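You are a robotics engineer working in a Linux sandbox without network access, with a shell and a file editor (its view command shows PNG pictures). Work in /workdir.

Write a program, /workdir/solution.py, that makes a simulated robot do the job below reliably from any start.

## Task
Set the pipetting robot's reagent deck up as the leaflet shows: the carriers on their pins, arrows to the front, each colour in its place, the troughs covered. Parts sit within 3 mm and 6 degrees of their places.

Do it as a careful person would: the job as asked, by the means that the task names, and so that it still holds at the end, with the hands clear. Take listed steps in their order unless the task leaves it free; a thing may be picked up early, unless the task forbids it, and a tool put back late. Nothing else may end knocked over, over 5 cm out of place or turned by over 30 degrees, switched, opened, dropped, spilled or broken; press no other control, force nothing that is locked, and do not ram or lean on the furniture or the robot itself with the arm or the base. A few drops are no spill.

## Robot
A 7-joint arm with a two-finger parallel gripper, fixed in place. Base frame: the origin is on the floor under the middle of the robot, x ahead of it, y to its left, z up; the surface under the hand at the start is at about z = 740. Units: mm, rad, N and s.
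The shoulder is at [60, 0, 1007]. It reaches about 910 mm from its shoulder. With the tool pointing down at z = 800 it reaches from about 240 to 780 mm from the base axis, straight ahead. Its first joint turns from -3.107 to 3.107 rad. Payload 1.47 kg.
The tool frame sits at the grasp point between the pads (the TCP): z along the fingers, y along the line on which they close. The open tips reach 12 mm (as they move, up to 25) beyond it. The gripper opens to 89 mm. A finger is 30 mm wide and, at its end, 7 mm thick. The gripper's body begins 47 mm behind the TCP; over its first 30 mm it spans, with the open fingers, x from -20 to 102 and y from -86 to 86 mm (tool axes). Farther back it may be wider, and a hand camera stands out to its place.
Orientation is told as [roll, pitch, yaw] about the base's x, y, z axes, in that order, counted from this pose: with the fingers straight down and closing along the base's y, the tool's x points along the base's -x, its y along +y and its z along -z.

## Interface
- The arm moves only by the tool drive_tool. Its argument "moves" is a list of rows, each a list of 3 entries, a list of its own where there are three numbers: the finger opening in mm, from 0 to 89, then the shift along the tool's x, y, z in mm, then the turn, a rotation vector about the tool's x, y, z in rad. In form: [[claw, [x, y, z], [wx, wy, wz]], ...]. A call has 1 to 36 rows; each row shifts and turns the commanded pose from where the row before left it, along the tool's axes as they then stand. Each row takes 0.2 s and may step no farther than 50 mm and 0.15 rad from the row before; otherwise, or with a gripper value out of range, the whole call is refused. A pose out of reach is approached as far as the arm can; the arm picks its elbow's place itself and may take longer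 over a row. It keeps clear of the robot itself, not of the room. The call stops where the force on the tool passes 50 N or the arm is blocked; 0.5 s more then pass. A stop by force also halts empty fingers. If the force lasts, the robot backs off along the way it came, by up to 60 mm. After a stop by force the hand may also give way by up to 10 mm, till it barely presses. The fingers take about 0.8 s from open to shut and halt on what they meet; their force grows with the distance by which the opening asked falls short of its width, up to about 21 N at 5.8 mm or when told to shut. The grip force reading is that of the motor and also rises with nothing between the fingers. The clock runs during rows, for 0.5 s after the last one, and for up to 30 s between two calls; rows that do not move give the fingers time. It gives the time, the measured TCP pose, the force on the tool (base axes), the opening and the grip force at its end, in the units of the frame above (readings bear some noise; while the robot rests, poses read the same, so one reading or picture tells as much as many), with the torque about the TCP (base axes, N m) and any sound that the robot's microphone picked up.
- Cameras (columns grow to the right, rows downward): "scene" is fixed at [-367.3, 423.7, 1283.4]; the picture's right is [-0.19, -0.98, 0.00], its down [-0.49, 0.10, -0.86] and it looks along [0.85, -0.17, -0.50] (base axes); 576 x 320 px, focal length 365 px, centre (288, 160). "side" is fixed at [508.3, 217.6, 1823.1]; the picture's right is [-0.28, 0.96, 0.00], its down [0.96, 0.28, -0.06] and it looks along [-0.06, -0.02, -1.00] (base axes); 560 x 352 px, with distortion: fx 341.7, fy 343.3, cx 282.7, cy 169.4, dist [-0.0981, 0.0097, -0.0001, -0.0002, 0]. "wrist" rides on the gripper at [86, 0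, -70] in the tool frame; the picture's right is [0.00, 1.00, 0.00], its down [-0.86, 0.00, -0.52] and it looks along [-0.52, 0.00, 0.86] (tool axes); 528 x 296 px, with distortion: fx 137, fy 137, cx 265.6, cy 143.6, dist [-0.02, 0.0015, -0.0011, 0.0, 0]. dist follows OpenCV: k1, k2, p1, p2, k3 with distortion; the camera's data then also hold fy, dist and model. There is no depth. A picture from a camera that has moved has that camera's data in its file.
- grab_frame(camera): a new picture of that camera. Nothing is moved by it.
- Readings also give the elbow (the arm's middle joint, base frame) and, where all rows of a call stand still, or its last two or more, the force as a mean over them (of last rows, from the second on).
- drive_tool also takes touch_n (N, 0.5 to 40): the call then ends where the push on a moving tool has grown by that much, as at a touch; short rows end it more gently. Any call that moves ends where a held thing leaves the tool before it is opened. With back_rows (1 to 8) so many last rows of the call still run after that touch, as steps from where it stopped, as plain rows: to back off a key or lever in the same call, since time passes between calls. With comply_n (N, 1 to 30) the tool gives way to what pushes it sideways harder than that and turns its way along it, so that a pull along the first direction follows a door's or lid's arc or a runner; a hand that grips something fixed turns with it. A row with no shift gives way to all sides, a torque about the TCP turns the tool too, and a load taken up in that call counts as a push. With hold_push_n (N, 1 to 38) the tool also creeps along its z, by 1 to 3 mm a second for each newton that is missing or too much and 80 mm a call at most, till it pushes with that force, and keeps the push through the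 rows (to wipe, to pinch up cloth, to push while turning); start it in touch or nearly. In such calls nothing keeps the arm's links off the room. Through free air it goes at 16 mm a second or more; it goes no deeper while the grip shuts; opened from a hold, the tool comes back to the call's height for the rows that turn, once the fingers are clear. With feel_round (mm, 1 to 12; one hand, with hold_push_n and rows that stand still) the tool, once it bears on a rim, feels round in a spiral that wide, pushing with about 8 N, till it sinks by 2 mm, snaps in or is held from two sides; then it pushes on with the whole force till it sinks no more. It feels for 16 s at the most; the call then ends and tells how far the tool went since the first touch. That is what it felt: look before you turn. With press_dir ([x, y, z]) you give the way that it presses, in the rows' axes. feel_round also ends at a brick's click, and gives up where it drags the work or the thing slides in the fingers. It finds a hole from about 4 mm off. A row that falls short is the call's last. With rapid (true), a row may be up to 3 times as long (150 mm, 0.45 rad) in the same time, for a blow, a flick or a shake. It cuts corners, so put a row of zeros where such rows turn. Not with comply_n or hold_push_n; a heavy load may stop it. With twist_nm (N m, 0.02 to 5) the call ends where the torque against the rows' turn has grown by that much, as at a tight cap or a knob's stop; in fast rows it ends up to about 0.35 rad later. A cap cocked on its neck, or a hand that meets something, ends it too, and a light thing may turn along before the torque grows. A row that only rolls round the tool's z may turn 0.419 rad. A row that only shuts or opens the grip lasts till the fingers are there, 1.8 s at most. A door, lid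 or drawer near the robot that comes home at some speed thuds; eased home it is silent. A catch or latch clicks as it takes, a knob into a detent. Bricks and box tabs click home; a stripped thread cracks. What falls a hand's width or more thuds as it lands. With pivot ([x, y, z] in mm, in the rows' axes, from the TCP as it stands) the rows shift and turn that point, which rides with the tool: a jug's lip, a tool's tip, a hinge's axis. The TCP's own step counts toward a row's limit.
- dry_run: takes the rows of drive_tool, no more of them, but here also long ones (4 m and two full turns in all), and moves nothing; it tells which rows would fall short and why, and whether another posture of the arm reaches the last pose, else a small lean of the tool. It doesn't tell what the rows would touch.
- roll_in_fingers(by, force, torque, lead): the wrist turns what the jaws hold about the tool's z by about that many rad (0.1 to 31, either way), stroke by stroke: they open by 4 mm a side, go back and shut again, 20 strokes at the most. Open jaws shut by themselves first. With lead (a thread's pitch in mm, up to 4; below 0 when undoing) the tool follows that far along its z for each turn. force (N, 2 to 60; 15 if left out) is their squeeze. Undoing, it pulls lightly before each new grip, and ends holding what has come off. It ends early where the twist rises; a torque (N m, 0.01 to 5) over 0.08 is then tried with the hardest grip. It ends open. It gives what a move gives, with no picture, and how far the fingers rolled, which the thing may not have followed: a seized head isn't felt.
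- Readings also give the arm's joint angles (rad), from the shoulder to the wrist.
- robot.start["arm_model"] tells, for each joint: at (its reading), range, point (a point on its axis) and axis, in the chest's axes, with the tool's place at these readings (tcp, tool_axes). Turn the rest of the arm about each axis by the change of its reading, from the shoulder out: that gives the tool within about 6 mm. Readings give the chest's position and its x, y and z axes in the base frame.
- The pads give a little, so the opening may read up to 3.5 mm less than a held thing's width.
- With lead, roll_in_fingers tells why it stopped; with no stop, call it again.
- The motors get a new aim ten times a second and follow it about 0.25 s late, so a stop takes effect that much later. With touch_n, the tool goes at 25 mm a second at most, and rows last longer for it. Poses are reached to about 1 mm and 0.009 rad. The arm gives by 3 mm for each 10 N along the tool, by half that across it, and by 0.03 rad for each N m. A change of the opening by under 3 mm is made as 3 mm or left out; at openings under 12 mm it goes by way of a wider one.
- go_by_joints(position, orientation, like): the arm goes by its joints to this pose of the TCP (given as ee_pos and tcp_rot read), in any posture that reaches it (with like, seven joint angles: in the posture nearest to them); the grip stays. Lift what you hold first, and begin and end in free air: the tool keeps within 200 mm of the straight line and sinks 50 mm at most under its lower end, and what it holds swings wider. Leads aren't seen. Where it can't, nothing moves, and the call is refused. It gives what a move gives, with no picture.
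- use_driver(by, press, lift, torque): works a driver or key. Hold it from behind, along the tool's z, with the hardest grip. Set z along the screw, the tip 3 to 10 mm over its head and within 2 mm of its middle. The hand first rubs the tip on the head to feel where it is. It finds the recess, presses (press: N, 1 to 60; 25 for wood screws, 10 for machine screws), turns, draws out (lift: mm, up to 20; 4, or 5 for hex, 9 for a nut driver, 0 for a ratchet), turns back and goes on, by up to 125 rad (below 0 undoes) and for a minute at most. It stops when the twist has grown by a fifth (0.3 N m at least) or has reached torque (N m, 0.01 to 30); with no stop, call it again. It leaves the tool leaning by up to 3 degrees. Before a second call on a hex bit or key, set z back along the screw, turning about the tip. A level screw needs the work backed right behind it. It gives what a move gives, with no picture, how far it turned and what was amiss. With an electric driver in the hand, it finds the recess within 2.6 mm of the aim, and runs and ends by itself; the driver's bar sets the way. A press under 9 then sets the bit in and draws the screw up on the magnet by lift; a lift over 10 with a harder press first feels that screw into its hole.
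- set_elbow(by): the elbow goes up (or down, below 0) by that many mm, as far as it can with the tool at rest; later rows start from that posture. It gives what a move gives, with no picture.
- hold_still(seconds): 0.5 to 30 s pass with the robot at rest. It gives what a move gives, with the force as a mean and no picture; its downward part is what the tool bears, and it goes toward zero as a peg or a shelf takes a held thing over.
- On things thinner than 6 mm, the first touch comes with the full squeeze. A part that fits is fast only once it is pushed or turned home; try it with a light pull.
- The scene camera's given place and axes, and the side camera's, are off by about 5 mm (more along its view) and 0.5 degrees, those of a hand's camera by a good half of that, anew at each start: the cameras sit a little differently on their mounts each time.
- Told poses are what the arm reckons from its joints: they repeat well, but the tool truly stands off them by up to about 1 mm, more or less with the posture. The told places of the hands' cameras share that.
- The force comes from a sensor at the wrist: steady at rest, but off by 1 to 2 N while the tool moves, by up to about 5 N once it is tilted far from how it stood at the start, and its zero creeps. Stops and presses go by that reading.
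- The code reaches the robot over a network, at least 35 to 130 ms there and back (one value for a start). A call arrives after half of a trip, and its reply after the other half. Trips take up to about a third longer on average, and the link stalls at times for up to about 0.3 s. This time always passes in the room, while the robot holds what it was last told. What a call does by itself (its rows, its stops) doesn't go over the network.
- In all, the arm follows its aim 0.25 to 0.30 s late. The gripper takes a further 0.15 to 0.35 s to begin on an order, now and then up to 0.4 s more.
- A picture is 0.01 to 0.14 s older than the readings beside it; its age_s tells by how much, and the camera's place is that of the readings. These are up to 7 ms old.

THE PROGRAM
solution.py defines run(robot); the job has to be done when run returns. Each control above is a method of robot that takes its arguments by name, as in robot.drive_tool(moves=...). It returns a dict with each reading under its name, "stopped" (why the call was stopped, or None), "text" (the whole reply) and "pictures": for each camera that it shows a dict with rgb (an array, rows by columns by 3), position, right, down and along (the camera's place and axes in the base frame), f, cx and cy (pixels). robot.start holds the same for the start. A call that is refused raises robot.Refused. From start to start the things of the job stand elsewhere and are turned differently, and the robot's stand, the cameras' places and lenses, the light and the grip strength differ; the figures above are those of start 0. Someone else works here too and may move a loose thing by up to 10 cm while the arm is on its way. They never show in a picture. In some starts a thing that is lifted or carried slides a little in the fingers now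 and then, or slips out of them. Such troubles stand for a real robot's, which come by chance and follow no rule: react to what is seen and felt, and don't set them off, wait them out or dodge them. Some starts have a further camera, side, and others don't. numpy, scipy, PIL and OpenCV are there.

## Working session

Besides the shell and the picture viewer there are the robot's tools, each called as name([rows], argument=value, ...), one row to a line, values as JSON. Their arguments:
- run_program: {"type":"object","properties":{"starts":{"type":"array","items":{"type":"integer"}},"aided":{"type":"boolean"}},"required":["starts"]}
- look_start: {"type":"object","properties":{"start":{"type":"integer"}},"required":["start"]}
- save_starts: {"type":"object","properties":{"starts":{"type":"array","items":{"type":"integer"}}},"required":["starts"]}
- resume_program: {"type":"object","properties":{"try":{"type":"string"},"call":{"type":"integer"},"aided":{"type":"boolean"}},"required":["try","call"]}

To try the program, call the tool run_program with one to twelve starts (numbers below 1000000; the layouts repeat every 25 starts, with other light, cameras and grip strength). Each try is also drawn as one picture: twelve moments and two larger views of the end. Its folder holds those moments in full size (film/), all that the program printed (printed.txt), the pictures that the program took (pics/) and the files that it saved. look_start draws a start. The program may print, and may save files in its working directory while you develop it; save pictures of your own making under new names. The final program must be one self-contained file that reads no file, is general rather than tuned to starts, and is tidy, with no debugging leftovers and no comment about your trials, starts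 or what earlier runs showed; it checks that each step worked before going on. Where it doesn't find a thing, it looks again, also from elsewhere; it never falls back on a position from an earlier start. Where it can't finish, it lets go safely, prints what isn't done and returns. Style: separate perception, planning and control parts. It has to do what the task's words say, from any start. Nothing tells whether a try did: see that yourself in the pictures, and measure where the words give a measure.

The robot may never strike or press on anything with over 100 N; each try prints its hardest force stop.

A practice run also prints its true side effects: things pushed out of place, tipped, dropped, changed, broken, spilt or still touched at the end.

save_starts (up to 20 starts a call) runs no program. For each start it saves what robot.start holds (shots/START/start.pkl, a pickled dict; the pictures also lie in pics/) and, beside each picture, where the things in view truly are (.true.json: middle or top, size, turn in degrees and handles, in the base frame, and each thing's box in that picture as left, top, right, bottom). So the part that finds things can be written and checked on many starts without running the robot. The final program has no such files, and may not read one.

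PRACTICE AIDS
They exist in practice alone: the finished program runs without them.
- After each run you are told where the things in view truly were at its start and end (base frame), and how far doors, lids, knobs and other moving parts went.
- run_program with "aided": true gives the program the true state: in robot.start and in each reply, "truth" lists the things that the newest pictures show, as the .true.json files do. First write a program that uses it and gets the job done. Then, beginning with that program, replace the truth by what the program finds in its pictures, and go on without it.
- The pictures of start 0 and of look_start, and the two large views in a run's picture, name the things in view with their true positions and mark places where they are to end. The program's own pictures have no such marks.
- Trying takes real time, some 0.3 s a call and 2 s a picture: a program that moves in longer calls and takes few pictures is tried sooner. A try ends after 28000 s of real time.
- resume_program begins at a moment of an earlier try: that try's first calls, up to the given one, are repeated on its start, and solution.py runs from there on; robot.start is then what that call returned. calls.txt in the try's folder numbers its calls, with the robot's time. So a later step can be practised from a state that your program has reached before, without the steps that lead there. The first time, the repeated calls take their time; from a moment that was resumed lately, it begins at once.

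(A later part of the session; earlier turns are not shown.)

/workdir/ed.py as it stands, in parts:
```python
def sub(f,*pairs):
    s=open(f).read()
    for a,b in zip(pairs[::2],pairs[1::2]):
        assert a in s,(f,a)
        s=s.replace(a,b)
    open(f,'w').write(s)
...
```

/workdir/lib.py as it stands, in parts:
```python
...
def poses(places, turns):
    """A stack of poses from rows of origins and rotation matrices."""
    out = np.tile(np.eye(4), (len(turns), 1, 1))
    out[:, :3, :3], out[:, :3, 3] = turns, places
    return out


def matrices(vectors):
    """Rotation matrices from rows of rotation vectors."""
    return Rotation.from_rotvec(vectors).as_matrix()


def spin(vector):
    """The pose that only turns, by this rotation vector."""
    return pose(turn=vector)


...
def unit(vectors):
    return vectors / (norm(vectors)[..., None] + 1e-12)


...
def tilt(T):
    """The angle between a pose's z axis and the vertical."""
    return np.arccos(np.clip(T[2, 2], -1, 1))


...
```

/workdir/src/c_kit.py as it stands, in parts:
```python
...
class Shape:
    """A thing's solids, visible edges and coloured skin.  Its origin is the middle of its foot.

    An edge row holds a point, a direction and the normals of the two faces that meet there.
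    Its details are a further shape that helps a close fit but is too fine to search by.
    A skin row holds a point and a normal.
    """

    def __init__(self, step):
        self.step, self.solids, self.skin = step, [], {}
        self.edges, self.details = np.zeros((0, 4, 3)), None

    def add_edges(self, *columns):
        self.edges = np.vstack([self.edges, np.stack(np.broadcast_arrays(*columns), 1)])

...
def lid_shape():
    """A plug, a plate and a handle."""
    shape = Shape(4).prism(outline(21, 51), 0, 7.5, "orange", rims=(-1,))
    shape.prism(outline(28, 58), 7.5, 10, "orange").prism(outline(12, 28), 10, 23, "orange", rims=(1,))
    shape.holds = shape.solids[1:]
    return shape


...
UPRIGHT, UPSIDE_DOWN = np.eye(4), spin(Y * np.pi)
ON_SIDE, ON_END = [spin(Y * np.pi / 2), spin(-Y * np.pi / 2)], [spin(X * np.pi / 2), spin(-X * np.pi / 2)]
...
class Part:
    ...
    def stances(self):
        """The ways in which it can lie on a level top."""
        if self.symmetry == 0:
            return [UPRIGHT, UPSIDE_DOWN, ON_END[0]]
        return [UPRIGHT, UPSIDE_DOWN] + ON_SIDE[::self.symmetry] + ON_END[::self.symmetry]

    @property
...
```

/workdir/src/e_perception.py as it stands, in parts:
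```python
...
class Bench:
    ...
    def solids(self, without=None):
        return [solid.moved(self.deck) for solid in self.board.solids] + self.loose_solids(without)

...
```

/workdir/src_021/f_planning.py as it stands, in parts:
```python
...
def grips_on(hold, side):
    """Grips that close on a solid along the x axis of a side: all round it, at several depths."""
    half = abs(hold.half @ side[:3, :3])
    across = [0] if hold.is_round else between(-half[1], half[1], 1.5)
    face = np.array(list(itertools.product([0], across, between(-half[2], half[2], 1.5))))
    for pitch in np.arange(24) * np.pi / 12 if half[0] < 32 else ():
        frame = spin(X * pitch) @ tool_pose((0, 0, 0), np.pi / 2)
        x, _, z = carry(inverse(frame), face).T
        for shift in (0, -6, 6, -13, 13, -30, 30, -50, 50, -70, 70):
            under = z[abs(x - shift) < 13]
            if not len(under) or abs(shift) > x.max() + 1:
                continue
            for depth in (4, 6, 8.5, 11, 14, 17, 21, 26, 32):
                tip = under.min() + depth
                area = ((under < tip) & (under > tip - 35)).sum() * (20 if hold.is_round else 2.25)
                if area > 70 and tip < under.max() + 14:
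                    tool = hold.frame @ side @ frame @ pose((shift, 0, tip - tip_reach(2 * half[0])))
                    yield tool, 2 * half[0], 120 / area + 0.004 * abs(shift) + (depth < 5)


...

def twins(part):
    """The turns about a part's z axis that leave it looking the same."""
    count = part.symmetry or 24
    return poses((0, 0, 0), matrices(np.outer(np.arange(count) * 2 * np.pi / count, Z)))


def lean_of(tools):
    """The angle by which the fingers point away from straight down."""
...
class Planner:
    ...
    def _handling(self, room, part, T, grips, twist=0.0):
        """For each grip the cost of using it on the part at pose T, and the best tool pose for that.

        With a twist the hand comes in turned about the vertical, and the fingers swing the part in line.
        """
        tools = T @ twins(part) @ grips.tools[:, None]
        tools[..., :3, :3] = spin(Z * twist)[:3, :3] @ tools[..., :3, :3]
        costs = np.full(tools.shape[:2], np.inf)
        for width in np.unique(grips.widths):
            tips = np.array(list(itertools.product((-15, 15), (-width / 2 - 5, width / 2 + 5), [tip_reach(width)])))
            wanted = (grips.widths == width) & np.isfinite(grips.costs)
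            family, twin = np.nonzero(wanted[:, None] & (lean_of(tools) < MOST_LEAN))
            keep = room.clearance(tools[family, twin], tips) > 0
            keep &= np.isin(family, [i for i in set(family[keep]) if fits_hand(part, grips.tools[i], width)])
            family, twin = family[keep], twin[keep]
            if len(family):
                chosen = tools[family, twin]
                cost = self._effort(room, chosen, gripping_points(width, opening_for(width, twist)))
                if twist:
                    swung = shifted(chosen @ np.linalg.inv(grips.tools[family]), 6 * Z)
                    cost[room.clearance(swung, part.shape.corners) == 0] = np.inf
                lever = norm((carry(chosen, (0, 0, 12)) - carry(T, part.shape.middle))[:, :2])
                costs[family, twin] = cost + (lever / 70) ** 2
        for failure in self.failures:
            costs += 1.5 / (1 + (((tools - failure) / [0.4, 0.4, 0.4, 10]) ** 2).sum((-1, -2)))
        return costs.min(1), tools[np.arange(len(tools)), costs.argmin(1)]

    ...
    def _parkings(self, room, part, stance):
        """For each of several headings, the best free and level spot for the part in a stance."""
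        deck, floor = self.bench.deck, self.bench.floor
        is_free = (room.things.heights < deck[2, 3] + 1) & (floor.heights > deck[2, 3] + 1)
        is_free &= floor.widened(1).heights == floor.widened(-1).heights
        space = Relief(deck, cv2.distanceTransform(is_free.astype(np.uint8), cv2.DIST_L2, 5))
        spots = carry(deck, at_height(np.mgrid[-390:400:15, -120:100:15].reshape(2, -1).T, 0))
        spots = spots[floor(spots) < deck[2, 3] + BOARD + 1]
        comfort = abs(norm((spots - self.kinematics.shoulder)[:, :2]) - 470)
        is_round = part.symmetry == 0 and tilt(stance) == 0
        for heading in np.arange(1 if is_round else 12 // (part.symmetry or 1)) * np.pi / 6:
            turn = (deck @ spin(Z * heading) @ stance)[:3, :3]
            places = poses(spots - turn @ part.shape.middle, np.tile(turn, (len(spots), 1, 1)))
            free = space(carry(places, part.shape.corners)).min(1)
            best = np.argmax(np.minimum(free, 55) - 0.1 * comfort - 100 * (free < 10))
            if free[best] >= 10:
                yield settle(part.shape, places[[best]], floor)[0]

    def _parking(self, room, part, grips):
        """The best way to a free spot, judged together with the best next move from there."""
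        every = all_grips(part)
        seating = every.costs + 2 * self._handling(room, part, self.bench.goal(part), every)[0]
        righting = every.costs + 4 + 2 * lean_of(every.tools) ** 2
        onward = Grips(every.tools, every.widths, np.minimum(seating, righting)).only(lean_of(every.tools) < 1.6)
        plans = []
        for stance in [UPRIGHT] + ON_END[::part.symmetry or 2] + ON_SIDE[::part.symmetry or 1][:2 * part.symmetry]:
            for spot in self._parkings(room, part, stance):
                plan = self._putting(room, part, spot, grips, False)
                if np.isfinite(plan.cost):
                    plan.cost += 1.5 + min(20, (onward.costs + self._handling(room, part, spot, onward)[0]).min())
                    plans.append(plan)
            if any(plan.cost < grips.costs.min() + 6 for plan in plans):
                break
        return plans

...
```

```bash
cd /workdir && sed -n 1,290p src/e_perception*
```

```text
# ====================================================================== perception

# Red less green and blue less green as shares of the sum, how far they spread, and the range
# of the brightness's logarithm, all with the deck plate as white.
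COLOURS = {
    "black": (0, 0.01, 0.04, -3, -0.7), "ink": (0, -0.01, 0.06, -3, -0.15),
    "grey": (0, 0.005, 0.035, -1.3, -0.1), "plate": (0, 0, 0.06, -0.3, 0.35),
    "white": (0.012, -0.015, 0.035, -0.5, 2), "board": (-0.055, 0.075, 0.05, -1, -0.1),
    "teal": (-0.19, 0.01, 0.07, -1.6, 0.1), "orange": (0.26, -0.135, 0.065, -1, 1),
    "brown": (0.14, -0.08, 0.055, -2, -0.45), "red": (0.32, -0.005, 0.08, -1.5, 1),
    "yellow": (0.08, -0.26, 0.085, -1.4, 1), "green": (-0.24, -0.15, 0.095, -1.7, 1),
    "blue": (-0.1, 0.22, 0.06, -1.6, 1), "purple": (0.075, 0.2, 0.065, -1.4, 1),
    "tips": (0.01, -0.01, 0.06, -1.5, 2)}
SATURATION = (0.75, 1.35)       # how much paler or deeper a colour may look in gloss and shade
ENOUGH = np.array([0.42, 0.27, 12])     # the least colour match, edge match and number of edges
LENIENT = 0.6                   # the share of that which does where a part is expected
NUDGE = 130.0                   # how far from its last place a part is looked for at first


class View:
    """A picture of the hand camera, freed of distortion, with the maps drawn from it."""

    def __init__(self, picture, tool, opening):
        self.f, self.centre = picture["f"], np.array([picture["cx"], picture["cy"]]) - 0.5
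        square = np.array([[self.f, 0, self.centre[0]], [0, self.f, self.centre[1]], [0, 0, 1]])
        lens = square.copy()
        lens[1, 1] = picture.get("fy", self.f)
        self.size = np.array(picture["rgb"].shape[1::-1])
        grid = cv2.initUndistortRectifyMap(lens, np.array(picture.get("dist", [0.0] * 5)), None, square,
                                           tuple(self.size), cv2.CV_32FC1)
        self.rgb = cv2.remap(picture["rgb"].astype(np.float32), *grid, cv2.INTER_CUBIC,
                             borderMode=cv2.BORDER_REPLICATE)
        axes = Rotation.from_matrix(np.transpose([picture["right"], picture["down"], picture["along"]]))
        self.told = pose(picture["position"], axes.as_matrix())
        self.tool, self.opening = tool, opening
        self.hand = [solid.moved(tool) for solid in finger_solids(opening) + HAND_SOLIDS[:1]]
        self.correct(np.eye(4), np.percentile(self.rgb, 85, axis=(0, 1)))

    def correct(self, mount, white):
        """Take on the camera's true place on its mount and its white balance."""
        self.frame, self.white, self.maps = self.told @ mount, white, {}
        self.eye, self.inward = self.frame[:3, 3], inverse(self.frame)
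        return self

    def pixels(self, points):
        """Project points given in the camera's frame; tell which fall into the picture."""
        depth = points[..., 2:]
        uv = self.f * points[..., :2] / np.maximum(depth, 1) + self.centre
        return uv, (depth[..., 0] > 10) & ((uv > 3) & (uv < self.size - 4)).all(-1)

    def sees(self, points, solids=()):
        """Which points are in the picture and hidden neither by the hand nor by the solids."""
        seen = self.pixels(carry(self.inward, points))[1]
        for group, margin in ((self.hand, 0.5), (solids, -0.4)):
            for solid in group:
                seen[seen] = solid.crossing(self.eye, points[seen], margin) >= 1
        return seen

    @cached_property
    def is_open(self):
        """The pixels that the hand does not cover."""
        mask = np.ones(self.size[::-1], np.uint8)
        for solid in self.hand:
            uv = self.pixels(carry(inverse(self.told), solid.surface(100)))[0]
            cv2.fillConvexPoly(mask, cv2.convexHull(uv.round().astype(np.int32)), 0)
        return cv2.erode(mask, np.ones((5, 5))) > 0

    def rays(self, uv):
        return at_height((uv - self.centre) / self.f, 1) @ self.frame[:3, :3].T

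    def evidence(self, colour, blur):
        """How well each pixel fits a colour; for None, its edge strength along the doubled angle.

        The maps of the edges and of the last two colours are kept.
        """
        maps = self.maps[colour] = self.maps.pop(colour, {})
        for stale in [name for name in self.maps if name][:-2]:
            del self.maps[stale]
        if blur not in maps:
            spread = cv2.GaussianBlur(self._colour_map(*COLOURS[colour]) if colour else self._edge_map(), (0, 0), blur)
            if colour is None:
                spread *= (0.4 + blur) / np.maximum(1, (0.4 + blur) * cv2.magnitude(*cv2.split(spread)))[..., None]
            maps[blur] = spread.astype(np.float16)
        return maps[blur]

    def _colour_map(self, red, blue, spread, darkest, brightest):
        r, g, b = cv2.split(np.maximum(cv2.GaussianBlur(self.rgb, (0, 0), 0.7), 0) / self.white.astype(np.float32))
        total = r + g + b + 0.15
        r, b, light = (r - g) / total, (b - g) / total, np.log(total / 3)
        depth = np.clip((r * red + b * blue) / (red ** 2 + blue ** 2 + 1e-9), *SATURATION)
        off = ((r - depth * red) ** 2 + (b - depth * blue) ** 2) / spread ** 2
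        off += ((light - np.clip(light, darkest, brightest)) / 0.15) ** 2
        return 1 / (1 + off ** 2)

    def _edge_map(self):
        smooth = cv2.GaussianBlur(self.rgb, (0, 0), 0.9)
        across, down = (cv2.Sobel(smooth, -1, *order) / 4 for order in ((1, 0), (0, 1)))
        xx, yy, xy = ((a * b).sum(-1) for a, b in ((across, across), (down, down), (across, down)))
        scale = cv2.dilate(xx + yy, np.ones((3, 3))) + self.faint(smooth.mean(-1)) ** 2
        return (np.dstack([xx - yy, 2 * xy]) / scale[..., None]).astype(np.float32)

    def faint(self, brightness):
        """The contrast at which an edge counts by half."""
        return 0.06 * brightness + 0.03 * self.white.mean()

    def sample(self, uv):
        uv = uv.astype(np.float32)
        return cv2.remap(self.rgb, uv[..., 0], uv[..., 1], cv2.INTER_LINEAR, borderMode=cv2.BORDER_REPLICATE)

    def colours_at(self, points):
        """The colours of those of the points that are in sight."""
        return self.sample(self.pixels(carry(self.inward, points))[0][None])[0, self.sees(points)]


def facing(points, normals, eyes):
    """The cosine between each face's normal and the way to each eye."""
    squares = (eyes ** 2).sum(-1)[..., None] - 2 * eyes @ points.T + (points ** 2).sum(1)
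    return (eyes @ normals.T - (points * normals).sum(1)) / np.sqrt(squares + 1)


def showing(edges, eyes):
    """Which edges show from each eye: marks and creases on faces toward it, smooth edges in outline."""
    first, second = (facing(edges[:, 0], edges[:, i], eyes) for i in (2, 3))
    bend = (edges[:, 2] * edges[:, 3]).sum(1)
    return np.where((bend > 0.7) & (bend < 0.999), first * second < 0,
                    np.maximum(first, second) > np.where(bend > 0.7, 0.4, 0.15))


def trace(shape, T, view, reach, solids):
    """Look across a shape's edges for the picture's edges, up to reach pixels away.

    Gives the edge points and their gradients (pixels a mm) in the camera's frame,
    how far off the picture's edge lies from each, and how distinct that is (0 to 1).
    """
    edges = shape.in_detail.edges
    edges = edges[showing(edges, carry(inverse(T), view.eye))]
    edges = edges[view.sees(carry(T, edges[:, 0]), [s.moved(T) for s in shape.solids] + solids)]
    points, along = carry(view.inward @ T, edges[:, 0]), edges[:, 1] @ (view.inward @ T)[:3, :3].T
    if not len(points):
        return points, points, np.zeros(0), np.zeros(0)
    plane = np.cross(points, along)
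    plane /= norm(plane[:, :2])[:, None] + 1e-9
    normal, steps = plane[:, None, :2], np.arange(-reach - 1, reach + 1.01, 0.25)
    line = view.pixels(points)[0][:, None] + steps[:, None] * normal
    profile = np.mean([view.sample(line + k * normal[..., ::-1] * [1, -1]) for k in (-1, 0, 1)], axis=0)
    rise, steps = norm(profile[:, 6:] - profile[:, :-6]), steps[4:-4]
    before, here, after = rise[:, :-2], rise[:, 1:-1], rise[:, 2:]
    peaks = here * ((here >= before) & (here > after))
    best = np.arange(len(points)), np.argmax(peaks * np.exp(-0.6 * (steps / reach) ** 2), 1)
    bend = np.minimum(before - 2 * here + after, -1e-6)
    offset = steps[best[1]] + np.clip(0.125 * ((before - after) / bend)[best], -0.25, 0.25)
    faint = view.faint(profile.mean((1, 2)))
    return points, plane * view.f / points[:, 2:], offset, peaks[best] ** 2 / (peaks[best] ** 2 + faint ** 2)


def fit(shape, start, views, slack, solids=(), reaches=(4, 3, 2, 1.5), axes=np.eye(3), mount=None):
    """Move a shape's pose until its edges lie on those of the pictures.

    slack tells how far the pose is expected to be off, along and about the given axes.
    Given a mount, the camera's place on it is fitted too, and comes back with the pose.
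    """
    slack = np.r_[slack, np.repeat([3, 0.006], 3) * (mount is not None)] + 1e-6
    T, middle, change = start, carry(start, shape.middle), np.zeros(12)
    for reach in reaches:
        rows, offsets, weights = [], [], []
        for view in views:
            points, slope, offset, weight = trace(shape, T, view, reach, list(solids))
            lever, outward = (carry(view.frame, points) - middle) @ axes, slope @ view.inward[:3, :3] @ axes
            rows.append(np.hstack([outward, np.cross(lever, outward), -slope, -np.cross(points, slope)]))
            offsets.append(offset)
            weights.append(weight)
        rows, offsets, weights = np.vstack(rows), np.concatenate(offsets), np.concatenate(weights)
        step = np.zeros(12)
        for scale in reach * np.array([1, 0.5, 0.3, 0.3]):
            pull = rows.T * (weights / (1 + ((offsets - rows @ step) / scale) ** 2))
            step = np.linalg.solve(pull @ rows + np.diag(slack ** -2), pull @ offsets - change / slack ** 2)
        change += step
        T = pose(middle + axes @ change[:3], axes @ change[3:6]) @ shifted(start, -middle)
        if mount is not None:
            for view in views:
                view.correct(mount @ pose(change[6:9], change[9:]), view.white)
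    return T if mount is None else (T, mount @ pose(change[6:9], change[9:]))


def matches(shape, guesses, views, blur, thin=1, solids=None):
    """How well each of many poses fits the pictures: in colour and in edges, both 0 to 1,
    and how many edges it shows.  Lengthwise and crosswise edges must both be there.
    """
    edges = shape.edges[np.random.default_rng(0).permutation(len(shape.edges))[::thin]]
    lengthwise = abs(edges[:, 1, shape.size.argmax()]) > 0.99
    kinds = [rows for rows in (edges[lengthwise], edges[~lengthwise]) if len(rows)]
    layers = [(1 + i, None, rows) for i, rows in enumerate(kinds)]
    layers += [(0, colour, rows[::thin * (1 + len(rows) // 150)]) for colour, rows in shape.skin.items()]
    sums, counts, shown = np.zeros((3, 1 + len(kinds), len(guesses)))
    for view in views:
        frames = view.inward @ guesses
        eyes = -np.einsum("nji,nj->ni", frames[:, :3, :3], frames[:, :3, 3])
        weight = np.minimum(1, 200 / norm(eyes - shape.middle)) ** 3
        for group, colour, rows in layers:
            guess, row = np.nonzero(facing(rows[:, 0], rows[:, 1], eyes) > 0.25 if colour else showing(rows, eyes))
            points = carry(frames, rows[:, 0])[guess, row]
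            uv, seen = view.pixels(points)
            column, line = np.rint(uv * seen[:, None]).astype(int).T
            seen &= view.is_open[line, column] if solids is None else view.sees(carry(view.frame, points), solids)
            value = view.evidence(colour, blur)[line, column].astype(float)
            if not colour:
                along = np.einsum("nij,nj->ni", frames[guess, :3, :3], rows[row, 1])
                x, y = unit(along[:, :2] - points[:, :2] * (along[:, 2:] / points[:, 2:])).T
                value = value[:, 0] * (y * y - x * x) - value[:, 1] * 2 * x * y
            sums[group] += weight * np.bincount(guess, value * seen, len(guesses))
            number = np.bincount(guess, seen, len(guesses))
            counts[group] += weight * number
            shown[group] = np.maximum(shown[group], number)
    means = sums / (counts + 3 / thin)
    edge = 1 / (1 / np.maximum(means[1:] + 0.1, 0.01)).mean(0) - 0.1
    return means[0], edge, shown[1:].sum(0)


def rate(shape, guesses, views, blur, thin=1, solids=None):
    """One figure to rank poses by: of two equal fits, the one that explains more edges wins."""
    colour, edge, shown = matches(shape, guesses, views, blur, thin, solids)
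    return colour * (edge + 0.05) * np.sqrt(shown)


def settle(shape, guesses, ground):
    """Lower or lift poses until the shape rests on the ground."""
    def lifts(batch):
        corners = carry(batch, shape.corners)
        return (ground(corners) - corners[..., 2]).max(1)

    guesses[:, 2, 3] += in_batches(lifts, guesses, 1000)
    return guesses


def propose(shape, colour, stances, views, ground, region, count, rng):
    """Poses that lay a level edge of the shape along an edge, near its colour, in a picture."""
    rays, weights = [], []
    for view in views:
        edge = view.evidence(None, 1).astype(np.float32)
        strength = norm(edge)
        is_ridge = (strength > 0.4) & (strength > 0.85 * cv2.dilate(strength, np.ones((3, 3))))
        weight = (is_ridge & view.is_open) * view.evidence(colour, 2)
        line, column = np.nonzero(weight > 0.05)
        angle = np.arctan2(edge[line, column, 1], edge[line, column, 0]) / 2
        uv = np.stack([column, line], 1)
        ray, beside = view.rays(uv), view.rays(uv + np.stack([-np.sin(angle), np.cos(angle)], 1))
        way = (TABLE + 25 - view.eye[2]) / np.minimum(ray[:, 2], -1e-3)
        keep = region(view.eye + way[:, None] * ray)
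        rays.append(np.stack(np.broadcast_arrays(view.eye, ray, np.cross(ray, beside)), 1)[keep])
        weights.append((weight[line, column] / np.maximum(way, 200))[keep])
    rays, weights = np.vstack(rays), np.concatenate(weights).astype(float)
    if not len(rays):
        return np.zeros((0, 4, 4))
    guesses = []
    for stance in stances:
        lying = shape.moved(stance)
        level = lying.edges[(abs(lying.edges[:, 1, 2]) < 0.01) & (lying.edges[:, 2:, 2].max(1) > 0.4)]
        share = count // 2 if stance is stances[0] else count // (2 * len(stances) - 2)
        eye, ray, plane = rays[rng.choice(len(rays), share, p=weights / weights.sum())].transpose(1, 0, 2)
        point, along = level[rng.integers(len(level), size=share), :2].transpose(1, 0, 2)
        yaw = np.arctan2(plane[:, 0], -plane[:, 1]) - np.arctan2(along[:, 1], along[:, 0])
        turns = matrices(np.outer(yaw + np.pi * rng.integers(2, size=share), Z))
        origin = eye + ray * (TABLE + 25 - eye[:, 2:]) / ray[:, 2:]
        for _ in range(2):
            height = ground(origin) + point[:, 2] - lying.hull[:, 2].min()
            origin = eye + ray * ((height - eye[:, 2]) / ray[:, 2])[:, None] - np.einsum("nij,nj->ni", turns, point)
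        guesses.append(poses(origin, turns) @ stance)
    guesses = np.vstack(guesses)
    return settle(shape, guesses[region(carry(guesses, shape.middle))], ground)


def leaders(spots, scores, count):
    """Pick the best, but with a handicap for each better one that lies near."""
    best = np.argsort(-scores)[:600]
    rivals = np.tril(norm(spots[best, None] - spots[best]) < 30, -1).sum(1)
    return best[np.argsort(-scores[best] / (1 + rivals / count) ** 2)[:count]]


def search(shape, colour, stances, views, ground, region, count, rng):
    """The few poses within a region that match the pictures best, by breeding good guesses."""
    guesses = propose(shape, colour, stances, views, ground, region, count, rng)
    if not len(guesses):
        return []
    lever, stretch = shape.size.max() / 2, np.clip(shape.size / 60, 0.7, 3)
    scores = in_batches(lambda batch: rate(shape, batch, views, 2.5, 3), guesses, 2000)
    for keep, scatter, blur, thin in ((80, 6, 2.5, 3), (40, 4, 2.5, 3), (24, 3, 1.5, 2), (12, 2, 1, 2), (8, 1.2, 1, 1)):
        guesses = guesses[leaders(carry(guesses, shape.middle), scores, keep)]
        brood = np.repeat(guesses, 24, 0)
```

```bash
cd /workdir && sed -n 290,560p src/e_perception*; cat q29.py
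```

```text
        brood = np.repeat(guesses, 24, 0)
        noise = rng.normal(size=(len(brood), 6)) * scatter * (np.arange(len(brood)) % 24 > 0)[:, None]
        noise[:, 3:5] *= 2 * (len(stances) > 1) * (rng.random((len(brood), 1)) < 0.3)
        middles = carry(brood, shape.middle) + np.einsum("nij,nj->ni", brood[:, :3, :3], noise[:, :3] * stretch)
        brood = poses(middles, matrices(noise[:, 3:] / lever) @ brood[:, :3, :3]) @ pose(-shape.middle)
        brood = settle(shape, brood, ground)
        scores = rate(shape, brood, views, blur, thin).reshape(-1, 24)
        guesses, scores = brood[scores.argmax(1) + 24 * np.arange(len(scores))], scores.max(1)
    return list(guesses[np.argsort(-scores)])


class Relief:
    """A map of heights over the bench in 1 mm cells, laid along the deck's axes."""

    CORNER, CELLS = np.array([-750, -450]), np.array([1500, 1000])

    def __init__(self, deck, heights=None):
        self.deck = deck
        self.heights = np.full(self.CELLS, deck[2, 3], np.float32) if heights is None else heights

    def cells(self, points):
        spots = (points[..., :2] - self.deck[:2, 3]) @ self.deck[:2, :2] - self.CORNER
        return np.clip(np.rint(spots).astype(int), 0, self.CELLS - 1)

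    def __call__(self, points):
        cells = self.cells(points)
        return self.heights[cells[..., 0], cells[..., 1]]

    def plus(self, solids):
        """The map with these solids standing on it."""
        heights = self.heights.copy()
        for solid in solids:
            cells = self.cells(Solid(solid.frame, solid.half).surface(1e4))
            (x0, y0), (x1, y1) = cells.min(0), cells.max(0) + 1
            floor = carry(self.deck, at_height(np.mgrid[x0:x1, y0:y1].reshape(2, -1).T + self.CORNER, 0))
            top = floor[:, 2] + 500 * (1 - solid.crossing(floor + 500 * Z, floor))
            heights[x0:x1, y0:y1] = np.maximum(heights[x0:x1, y0:y1], top.reshape(x1 - x0, -1))
        return Relief(self.deck, heights)

    def widened(self, by):
        """The map with everything on it grown sideways, or shrunk if by is below zero."""
        disc = cv2.getStructuringElement(cv2.MORPH_ELLIPSE, (2 * abs(by) + 1,) * 2)
        return Relief(self.deck, (cv2.dilate if by > 0 else cv2.erode)(self.heights, disc))


def level(part, T):
    """The nearest pose in which the part lies flat, and the angle that it is off that."""
    ups = [stance[2, :3] for stance in [UPRIGHT, UPSIDE_DOWN] + ON_SIDE + ON_END]
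    if part.symmetry == 0:
        ups[2:] = [unit(T[2, :3] * [1, 1, 0])]
    up = T[:3, :3] @ max(ups, key=lambda up: up @ T[2, :3])
    middle, angle = carry(T, part.shape.middle), np.arccos(min(1, up[2]))
    return pose(middle, unit(np.cross(up, Z)) * angle) @ shifted(T, -middle), angle


def judge(shape, T, views, solids):
    """How well one pose fits the pictures in colour and in edges, and how many edges it shows."""
    return np.ravel(matches(shape, T[None], views, 0.7, 1, [solid.moved(T) for solid in shape.solids] + solids))


def closeness(shape, T, views, solids):
    """How finely a pose's edges lie on those of the pictures, from 0 to 1."""
    offsets, weights = np.hstack([trace(shape, T, view, 1.5, solids)[2:] for view in views])
    return (weights / (1 + (offsets / 0.4) ** 2)).sum() / (len(weights) + 1)


def shows(shape, T, views, solids, strictness=1.0):
    """Whether the pictures bear out that the shape has this pose."""
    note('shows', judge(shape, T, views, solids))
    return (judge(shape, T, views, solids) > strictness * ENOUGH).all()


def refine(part, T, views, solids, ground, reaches=(4, 3, 2, 1.5)):
    """Fit a part's pose.  It is taken to lie level unless it clearly tilts, as on an edge it may."""
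    shape, can_yaw = part.shape, part.symmetry > 0 or abs(T[2, 2]) < 0.5
    slack = [*(5 - 3.5 * abs(T[2, :3])), 0.15, 0.15, 0.15 * bool(part.symmetry)]
    free = fit(shape, T, views, slack, solids, reaches, T[:3, :3])
    flat, angle = level(part, free)
    slack = [5, 5, 1.5, 0, 0, 0.1 * can_yaw]
    if angle * shape.size.max() < 3.5:
        return fit(shape, flat, views, slack, solids, (1.5, 1.5))
    flat = fit(shape, settle(shape, flat[None], ground)[0], views, slack, solids, reaches)
    doubt = 1.05 if np.ptp(ground(carry(free, shape.corners))) > 2 else 1.3
    as_flat, as_free = (judge(shape, T, views, solids)[:2].prod() for T in (flat, free))
    return flat if doubt * as_flat > as_free else free


class Bench:
    """What is known of the bench: the deck, the leaflet, the parts and the camera's errors."""

    def __init__(self):
        self.parts, self.rng = leaflet_steps(), np.random.default_rng(0)
        self.board, self.plate, self.sheet = deck_shape(True), deck_shape(False), leaflet_shape()
        self.deck = self.leaflet = self.white = self.floor = self.wide_floors = None
        self.mount = np.eye(4)

    def view(self, picture, tool, opening):
        view = View(picture, tool, opening)
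        return view if self.white is None else view.correct(self.mount, self.white)

    def loose_solids(self, without=None):
        solids = [] if self.leaflet is None else [solid.moved(self.leaflet) for solid in self.sheet.solids]
        return solids + [solid for part in self.parts if part is not without and part.pose is not None
                         for solid in part.solids]

    def solids(self, without=None):
        return [solid.moved(self.deck) for solid in self.board.solids] + self.loose_solids(without)

    def ground(self, part):
        """What the part could rest on.  The pocket that is meant for it is hollow."""
        ground = self.floor.plus(self.loose_solids(part))
        if part.bearer is not None and part.bearer.is_seated:
            goal = self.goal(part)
            ground.heights[Relief(self.deck).plus([part.shape.solids[0].moved(goal)]).heights > goal[2, 3]] = goal[2, 3]
        return ground.widened(-2)

    def floor_within(self, margin):
        """The highest point of the bench and the deck within the margin of each spot."""
        if margin not in self.wide_floors:
            self.wide_floors[margin] = self.floor.widened(margin)
        return self.wide_floors[margin]

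    def _lay_deck(self, deck):
        self.deck, self.wide_floors = deck, {}
        self.floor = Relief(deck).plus([solid.moved(deck) for solid in self.board.solids])

    def goal(self, part):
        """The pose that a part has in its place."""
        return (self.deck if part.bearer is None else part.bearer.pose) @ pose(part.seat)

    def is_home(self, part, T):
        """Whether a part with this pose sits in its place."""
        off = inverse(self.goal(part)) @ T
        turn = abs(wrap(np.arctan2(off[1, 0], off[0, 0]) * part.symmetry)) / max(1, part.symmetry)
        note('miss', part, off)
        is_in_line = max(tilt(off), turn) < min(0.09, 5 / part.shape.size.max())
        return is_in_line and norm(off[:2, 3]) < 4 and abs(off[2, 3]) < 2.3

    def _find_standing(self, shape, colour, views, table, region):
        """The pose of a large thing that stands on the bench with its front to the robot, or None."""
        found = search(shape, colour, [UPRIGHT], views, lambda p: np.full(p.shape[:-1], table), region, 8000, self.rng)
        if not found:
            return None
        found = [T if inverse(T)[1, 3] < 0 else T @ spin(Z * np.pi) for T in found]
        found = np.array([fit(shape, T, views, [20, 20, 0, 0, 0, 0.1], reaches=(6, 4, 3, 2)) for T in found])
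        colour, edge, shown = matches(shape, found, views, 1)
        best = np.argmax(colour * edge)
        note('standing', colour, edge, shown)
        return found[best] if colour[best] > 0.35 and edge[best] > 0.3 and shown[best] > 40 else None

    def find_deck(self, views):
        deck = self._find_standing(self.board, "plate", views, TABLE, lambda p: norm(p[..., :2]) < 900)
        if deck is not None:
            self._lay_deck(deck)
        return deck is not None

    def find_leaflet(self, views):
        def is_behind_board(points):
            return carry(inverse(self.deck), points)[..., 1] > 120

        self.leaflet = self._find_standing(self.sheet, "white", views, self.deck[2, 3], is_behind_board)
        return self.leaflet is not None

    def calibrate(self, views):
        """Fit the camera's mount and white balance to views of the deck plate from several sides."""
        deck, self.mount = fit(self.plate, self.deck, views, [10, 10, 1, 0.005, 0.005, 0.03],
                               reaches=(8, 6, 4, 3, 2, 1.5, 1.5), mount=np.eye(4))
        self._lay_deck(pose(deck[:3, 3], Z * np.arctan2(deck[1, 0], deck[0, 0])))
        skin = self.plate.skin["plate"]
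        points = carry(self.deck, skin[skin[:, 1, 2] > 0.9, 0])
        self.white = np.median(np.vstack([view.colours_at(points) for view in views]), axis=0)
        for view in views:
            view.correct(self.mount, self.white)
        return shows(self.plate, self.deck, views, [])

    def _best_fit(self, part, views, near, radius, effort):
        """The pose that fits best among those found by search, the last one known and the part's place."""
        def region(points):
            x, y, _ = np.moveaxis(carry(inverse(self.deck), points), -1, 0)
            inside = (abs(x) < 580) & (y > -230) & (y < 400)
            return inside if near is None else inside & (norm((points - near)[..., :2]) < radius)

        def worth(T):
            colour, edge, shown = judge(part.shape, T, views, solids)
            return colour * (edge + 0.05) * np.sqrt(shown) * (0.8 if level(part, T)[1] > 0.01 else 1)

        def fine_worth(T):
            """A carrier on end shows little of its pockets, so it is taken to face as it did."""
            is_on_end = part.symmetry > 0 and abs(T[2, 1]) > 0.9
            is_as_before = part.pose is not None and norm(turn_between(T, part.pose)) < 0.5
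            return worth(T) * closeness(part.shape, T, views, solids) * (1.4 if is_on_end and is_as_before else 1)

        solids, ground = self.solids(part), self.ground(part)
        found = search(part.shape, part.colour, part.stances, views, ground, region, 3000 * effort, self.rng)[:3]
        found += [] if part.pose is None else [part.pose]
        best = max((refine(part, T, views, solids, ground) for T in found), key=worth, default=None)
        if best is not None and part.flips:
            best = max(best, *(refine(part, best @ flip, views, solids, ground) for flip in part.flips), key=fine_worth)
        if near is not None and part.can_be_seated and region(self.goal(part)[:3, 3]):
            home = fit(part.shape, self.goal(part), views, [0.6, 0.6, 0.1, 0, 0, 0.01], solids, (2.5, 1.5))
            note('home', part, home, best, worth)
            best = home if best is None or worth(home) > 0.85 * worth(best) else best
        note('find', part, best, views)
        return best

    def find(self, part, views, near=None, radius=NUDGE, effort=1):
        """Search for a part near a point, or all over the bench, and note its pose if it is found."""
        best = self._best_fit(part, views, near, radius, effort) if views else None
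        if best is None or not shows(part.shape, best, views, self.solids(part)):
            return False
        part.pose = best
        return True

    def is_there(self, part, views):
        """Whether a part lies where it was last seen, for all that the pictures show of that spot."""
        def is_near(T, within):
            return T is not None and norm(carry(T, part.shape.middle) - part.middle) < within

        solids = self.solids(part)
        if judge(part.shape, part.pose, views, solids)[2] < 1.5 * ENOUGH[2]:
            return True
        slack = [4, 4, 0.5, 0.01, 0.01, 0.03 * bool(part.symmetry)]
        seen = fit(part.shape, part.pose, views, slack, solids, (3, 2, 1.5))
        note('confirm', part, seen, views)
        if shows(part.shape, seen, views, solids, 1.15):
            return is_near(seen, 4.5)
        best = self._best_fit(part, views, part.middle, NUDGE, 1)
        return is_near(best, 9) and shows(part.shape, best, views, solids, LENIENT)

    def is_in_sight(self, part, view):
        points = carry(part.pose, part.shape.corners)
        return norm(points.mean(0) - view.eye) < 300 and view.sees(points, self.solids(part)).mean() > 0.7

    def in_hand(self, part, expected, view):
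        """The pose of a held part, which can only have sunk or swung between the pads; None if unseen.

        The edges that run from pad to pad tell most, since shade blurs those beside the pads.
        """
        def merits(guesses, blur):
            colour, edge, shown = matches(crossbars, guesses, [view], blur, 1, pads)
            return colour * (edge + 0.1) * np.sqrt(np.minimum(shown / 20, 1.2))

        shape, tool = part.shape, view.tool
        crossbars = shape.with_edges_along(tool[:3, 1] @ expected[:3, :3])
        pads = [solid.moved(tool) for solid in finger_solids(view.opening - 3)]
        drops, swings = np.array(list(itertools.product(np.arange(-6, 24, 1.5), np.arange(-12, 13) * 0.05))).T
        pivot, down = tool @ pose((0, 0, tip_reach(view.opening) - 10)), unit(-tool[2, :3] * [1, 0, 1])
        guesses = pivot @ poses(np.outer(drops, down), matrices(np.outer(swings, Y))) @ inverse(pivot) @ expected
        odds = np.where(swings == 0, 1, 0.8 / (1 + (swings / 0.3) ** 2)) / (1 + (drops / 30) ** 2)
        scores = odds * merits(guesses, 1.2)
        best = [np.argmax(scores * (swings == 0)), *np.argsort(-scores)[:5]]
        starts = [(T, [0.25 + 2 * swing, 0.3, 1, 0.002, 0.018 if swing else 0.003, 0.002], (2.5, 1.5, 1.5))
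                  for T, swing in zip(guesses[best], abs(swings[best]))]
        starts.append((expected, [0.7, 0.3, 0.7, 0.002, 0.003, 0.002], (5, 3, 1.5)))
        fitted = [fit(shape, T, [view], slack, pads, reaches, tool[:3, :3]) for T, slack, reaches in starts]
        scores = merits(np.array(fitted), 0.7) * np.sqrt([closeness(shape, T, [view], pads) for T in fitted])
        T = fitted[np.argmax(scores * np.append(odds[best], 1))]
        note('in hand', part, T, [view], expected, 10 * scores)
        return T if shows(crossbars, T, [view], pads, LENIENT) else None

    def seat_as_seen(self, part, view, held):
        """A part's place as it shows in a picture from just above it."""
        shape, T = (self.plate, self.deck) if part.bearer is None else (part.bearer.shape, part.bearer.pose)
        solids = [s.moved(held) for s in part.shape.solids] + self.loose_solids(part.bearer)
        slack = [0.6, 0.6, 0, 0, 0, 0.5 / shape.size.max()]
        return fit(shape, T, [view], slack, solids, (2, 1.5, 1.5)) @ pose(part.seat)
from p1 import *
info={}
lib.note=lambda k,*a: info.__setitem__(k,a)
def setup(n,name,R,at=(-260,-40,0),yaw=.4):
    st,b=true_bench(n);pl=Planner(Kinematics(st),b,camera_of(st));p=[q for q in b.parts if q.name==name][0]
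    for q in pl.order():
        if q is p: break
        q.pose=b.goal(q);q.is_seated=True
    T=pose(carry(b.deck,at),Z*yaw)@R@pose(-p.shape.middle);p.pose=settle(p.shape,T[None],b.floor)[0]
    return pl,b,p
def chain(pl,b,p,n=4):
    for k in range(n):
        t=time.time();plan=pl.transfer(Room(b,p),p)
        if plan is None: print('   none');return
        print('  ','seat' if plan.is_seat else 'park',f'cost {plan.cost:.1f} w{plan.width:.0f} lean {lean_of(plan.pick):.2f}->{lean_of(plan.target@plan.grip):.2f} up',p.pose[2,:3].round(2),'->',plan.target[2,:3].round(2),'grip',plan.grip[:3,3].round(0),plan.grip[:3,2].round(2),info['destination'][1][:8],f'{time.time()-t:.0f}s')
        p.pose=plan.target
        if plan.is_seat: return
if __name__=='__main__':
  for nm,R in [('side',ON_SIDE[0]),('side plug down',spin(Y*np.radians(65))),('side handle down',spin(Y*np.radians(122))),('down',UPSIDE_DOWN),('end',ON_END[0]),('down tilted end',spin(X*np.radians(140)))]:
    print(nm);chain(*setup(2,'lid of the white trough',R))
```

```bash
cd /workdir && cp -r src src_024 && cat ed.py && python3 - <<'E'
from ed import *
sub('src/c_kit.py','''        self.edges, self.details = np.zeros((0, 4, 3)), None
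''','''        self.edges, self.details, self.slants = np.zeros((0, 4, 3)), None, ()
''','''    Its details are a further shape that helps a close fit but is too fine to search by.
    A skin row holds a point and a normal.
''','''    A skin row holds a point and a normal.  The details are a further shape that helps a close fit
    but is too fine to search by.  The slants are the angles at which a thing without flat sides rests.
''','''    shape.holds = shape.solids[1:]
''','''    shape.holds, shape.slants = shape.solids[1:], np.radians([65, 121.6])
''','''        """The ways in which it can lie on a level top."""
        if self.symmetry == 0:
            return [UPRIGHT, UPSIDE_DOWN, ON_END[0]]
        return [UPRIGHT, UPSIDE_DOWN] + ON_SIDE[::self.symmetry] + ON_END[::self.symmetry]
''','''        """The ways in which it can lie on a level top, from upright to upside down."""
        lying = ON_END[::self.symmetry] + ON_SIDE[::self.symmetry] if self.symmetry else ON_END[:1]
        return [UPRIGHT, *([spin(Y * slant) for slant in self.shape.slants] or lying), UPSIDE_DOWN]

    @property
    def twins(self):
        """The turns about its z axis that leave it looking the same."""
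        count = self.symmetry or 24
        return poses((0, 0, 0), matrices(np.outer(np.arange(count) * 2 * np.pi / count, Z)))
''')
sub('src/e_perception.py','''    ups = [stance[2, :3] for stance in [UPRIGHT, UPSIDE_DOWN] + ON_SIDE + ON_END]
    if part.symmetry == 0:
        ups[2:] = [unit(T[2, :3] * [1, 1, 0])]
''','''    ups = [(stance @ twin)[2, :3] for stance in part.stances for twin in part.twins]
    ups += [unit(T[2, :3] * [1, 1, 0])] if part.symmetry == 0 else []
''')
sub('src/f_planning.py','''def twins(part):
    """The turns about a part's z axis that leave it looking the same."""
    count = part.symmetry or 24
    return poses((0, 0, 0), matrices(np.outer(np.arange(count) * 2 * np.pi / count, Z)))


''','','T @ twins(part) @','T @ part.twins @','''        is_round = part.symmetry == 0 and tilt(stance) == 0
        for heading in np.arange(1 if is_round else 12 // (part.symmetry or 1)) * np.pi / 6:
''','''        for heading in np.arange(12 if tilt(stance) else 12 // (part.symmetry or 12)) * np.pi / 6:
''','''        for stance in [UPRIGHT] + ON_END[::part.symmetry or 2] + ON_SIDE[::part.symmetry or 1][:2 * part.symmetry]:
''','''        for stance in part.stances[:-1]:
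''')
E
grep -n "twins(" src/* dev.py reh.py; ./build.sh lib; export OMP_NUM_THREADS=1 OPENBLAS_NUM_THREADS=1; time python3 q29.py
```

```text
def sub(f,*pairs):
    s=open(f).read()
    for a,b in zip(pairs[::2],pairs[1::2]):
        assert a in s,(f,a)
        s=s.replace(a,b)
    open(f,'w').write(s)
def cut(f,a,b,new):
    s=open(f).read();i=s.index(a);j=s.index(b,i) if b else len(s)
    open(f,'w').write(s[:i]+new+s[j:])
src/c_kit.py:243:    def twins(self):
side
   park cost 7.3 w58 lean 0.79->0.35 up [-1.  0.  0.] -> [-0.91  0.    0.42] grip [-14.   0.  14.] [ 0.71 -0.   -0.71] [inf, 11.45, 7.59, 7.37, 7.99, 7.99, 7.3, 7.28] 9s
   seat cost 2.9 w28 lean 0.87->0.26 up [-0.91  0.    0.42] -> [-0.  0.  1.] grip [-6.  0. 39.] [ 0.26 -0.   -0.97] [2.94] 1s
side plug down
   seat cost 3.1 w28 lean 0.61->0.52 up [-0.91  0.    0.42] -> [0. 0. 1.] grip [-7. -0. 40.] [ 0.5  -0.   -0.87] [3.11] 1s
side handle down
   park cost 23.1 w58 lean 0.03->0.03 up [-0.85  0.   -0.53] -> [ 0.85  0.   -0.52] grip [10. -0.  3.] [-0.87  0.    0.5 ] [inf, 23.19, 23.15, 23.14, 23.13, 23.13, 23.13, 23.14] 6s
   park cost 23.1 w58 lean 0.03->0.03 up [ 0.85  0.   -0.52] -> [ 0.85  0.   -0.52] grip [10. -0.  3.] [-0.87  0.    0.5 ] [inf, 23.19, 23.14, 23.13, 23.12, 23.12, 23.12, 23.13] 6s
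   park cost 23.1 w58 lean 0.03->0.03 up [ 0.85  0.   -0.52] -> [ 0.85  0.   -0.52] grip [10. -0.  3.] [-0.87  0.    0.5 ] [inf, 23.19, 23.14, 23.13, 23.12, 23.12, 23.12, 23.13] 6s
   park cost 23.1 w58 lean 0.03->0.03 up [ 0.85  0.   -0.52] -> [ 0.85  0.   -0.52] grip [10. -0.  3.] [-0.87  0.    0.5 ] [inf, 23.19, 23.14, 23.13, 23.12, 23.12, 23.12, 23.13] 6s
down
   none
end
   seat cost 4.3 w12 lean 0.79->0.79 up [0. 1. 0.] -> [ 0. -0.  1.] grip [-0.  6. 41.] [ 0.   -0.71 -0.71] [4.29] 3s
down tilted end
   none
real	0m44.109s
user	0m42.261s
sys	0m0.925s
```

```bash
cd /workdir && python3 - <<'E'
from ed import *
sub('src/c_kit.py','shape.holds, shape.slants = shape.solids[1:], np','shape.holds, shape.slants = shape.solids, np')
sub('src/f_planning.py','if area > 70 and tip','if area > min(70, len(face)) and tip')
E
./build.sh lib; export OMP_NUM_THREADS=1 OPENBLAS_NUM_THREADS=1; time python3 q29.py
```

```text
side
   park cost 6.3 w58 lean 0.26->0.17 up [-1.  0.  0.] -> [0.91 0.   0.42] grip [13. -0. 12.] [-0.97  0.   -0.26] [inf, 10.49, 6.64, 6.39, 6.48, 6.55, 6.48, 6.32] 16s
   seat cost 2.9 w28 lean 0.87->0.26 up [0.91 0.   0.42] -> [-0.  0.  1.] grip [-6.  0. 39.] [ 0.26 -0.   -0.97] [2.95] 2s
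side plug down
   seat cost 3.1 w28 lean 0.61->0.52 up [-0.91  0.    0.42] -> [0. 0. 1.] grip [-7. -0. 40.] [ 0.5  -0.   -0.87] [3.11] 2s
side handle down
   park cost 7.5 w58 lean 0.03->0.96 up [-0.85  0.   -0.53] -> [0.91 0.   0.42] grip [17.  0.  6.] [-0.87  0.    0.5 ] [inf, 11.31, 7.47, 7.58, 8.07, 9.5, 7.89, 7.52] 15s
   seat cost 3.3 w28 lean 0.61->0.52 up [0.91 0.   0.42] -> [0. 0. 1.] grip [-7. -0. 40.] [ 0.5  -0.   -0.87] [3.25] 2s
down
   park cost 15.5 w51 lean 0.00->1.02 up [-0.  0. -1.] -> [ 0.85  0.   -0.52] grip [  6.   0. -16.] [-0.  0.  1.] [inf, 23.47, 15.66, 15.57, 15.89, 17.85, 15.72, 15.58] 11s
   park cost 7.5 w58 lean 0.03->0.96 up [ 0.85  0.   -0.52] -> [0.91 0.   0.42] grip [17.  0.  6.] [-0.87  0.    0.5 ] [inf, 11.35, 7.51, 9.58, 11.1, 13.93, 7.92, 7.64] 15s
   seat cost 3.3 w28 lean 0.61->0.52 up [0.91 0.   0.42] -> [0. 0. 1.] grip [-7. -0. 40.] [ 0.5  -0.   -0.87] [3.25] 2s
end
   seat cost 4.3 w12 lean 0.79->0.79 up [0. 1. 0.] -> [ 0. -0.  1.] grip [-0.  6. 41.] [ 0.   -0.71 -0.71] [4.29] 4s
down tilted end
   none
real	1m13.212s
user	1m11.150s
sys	0m0.968s
```

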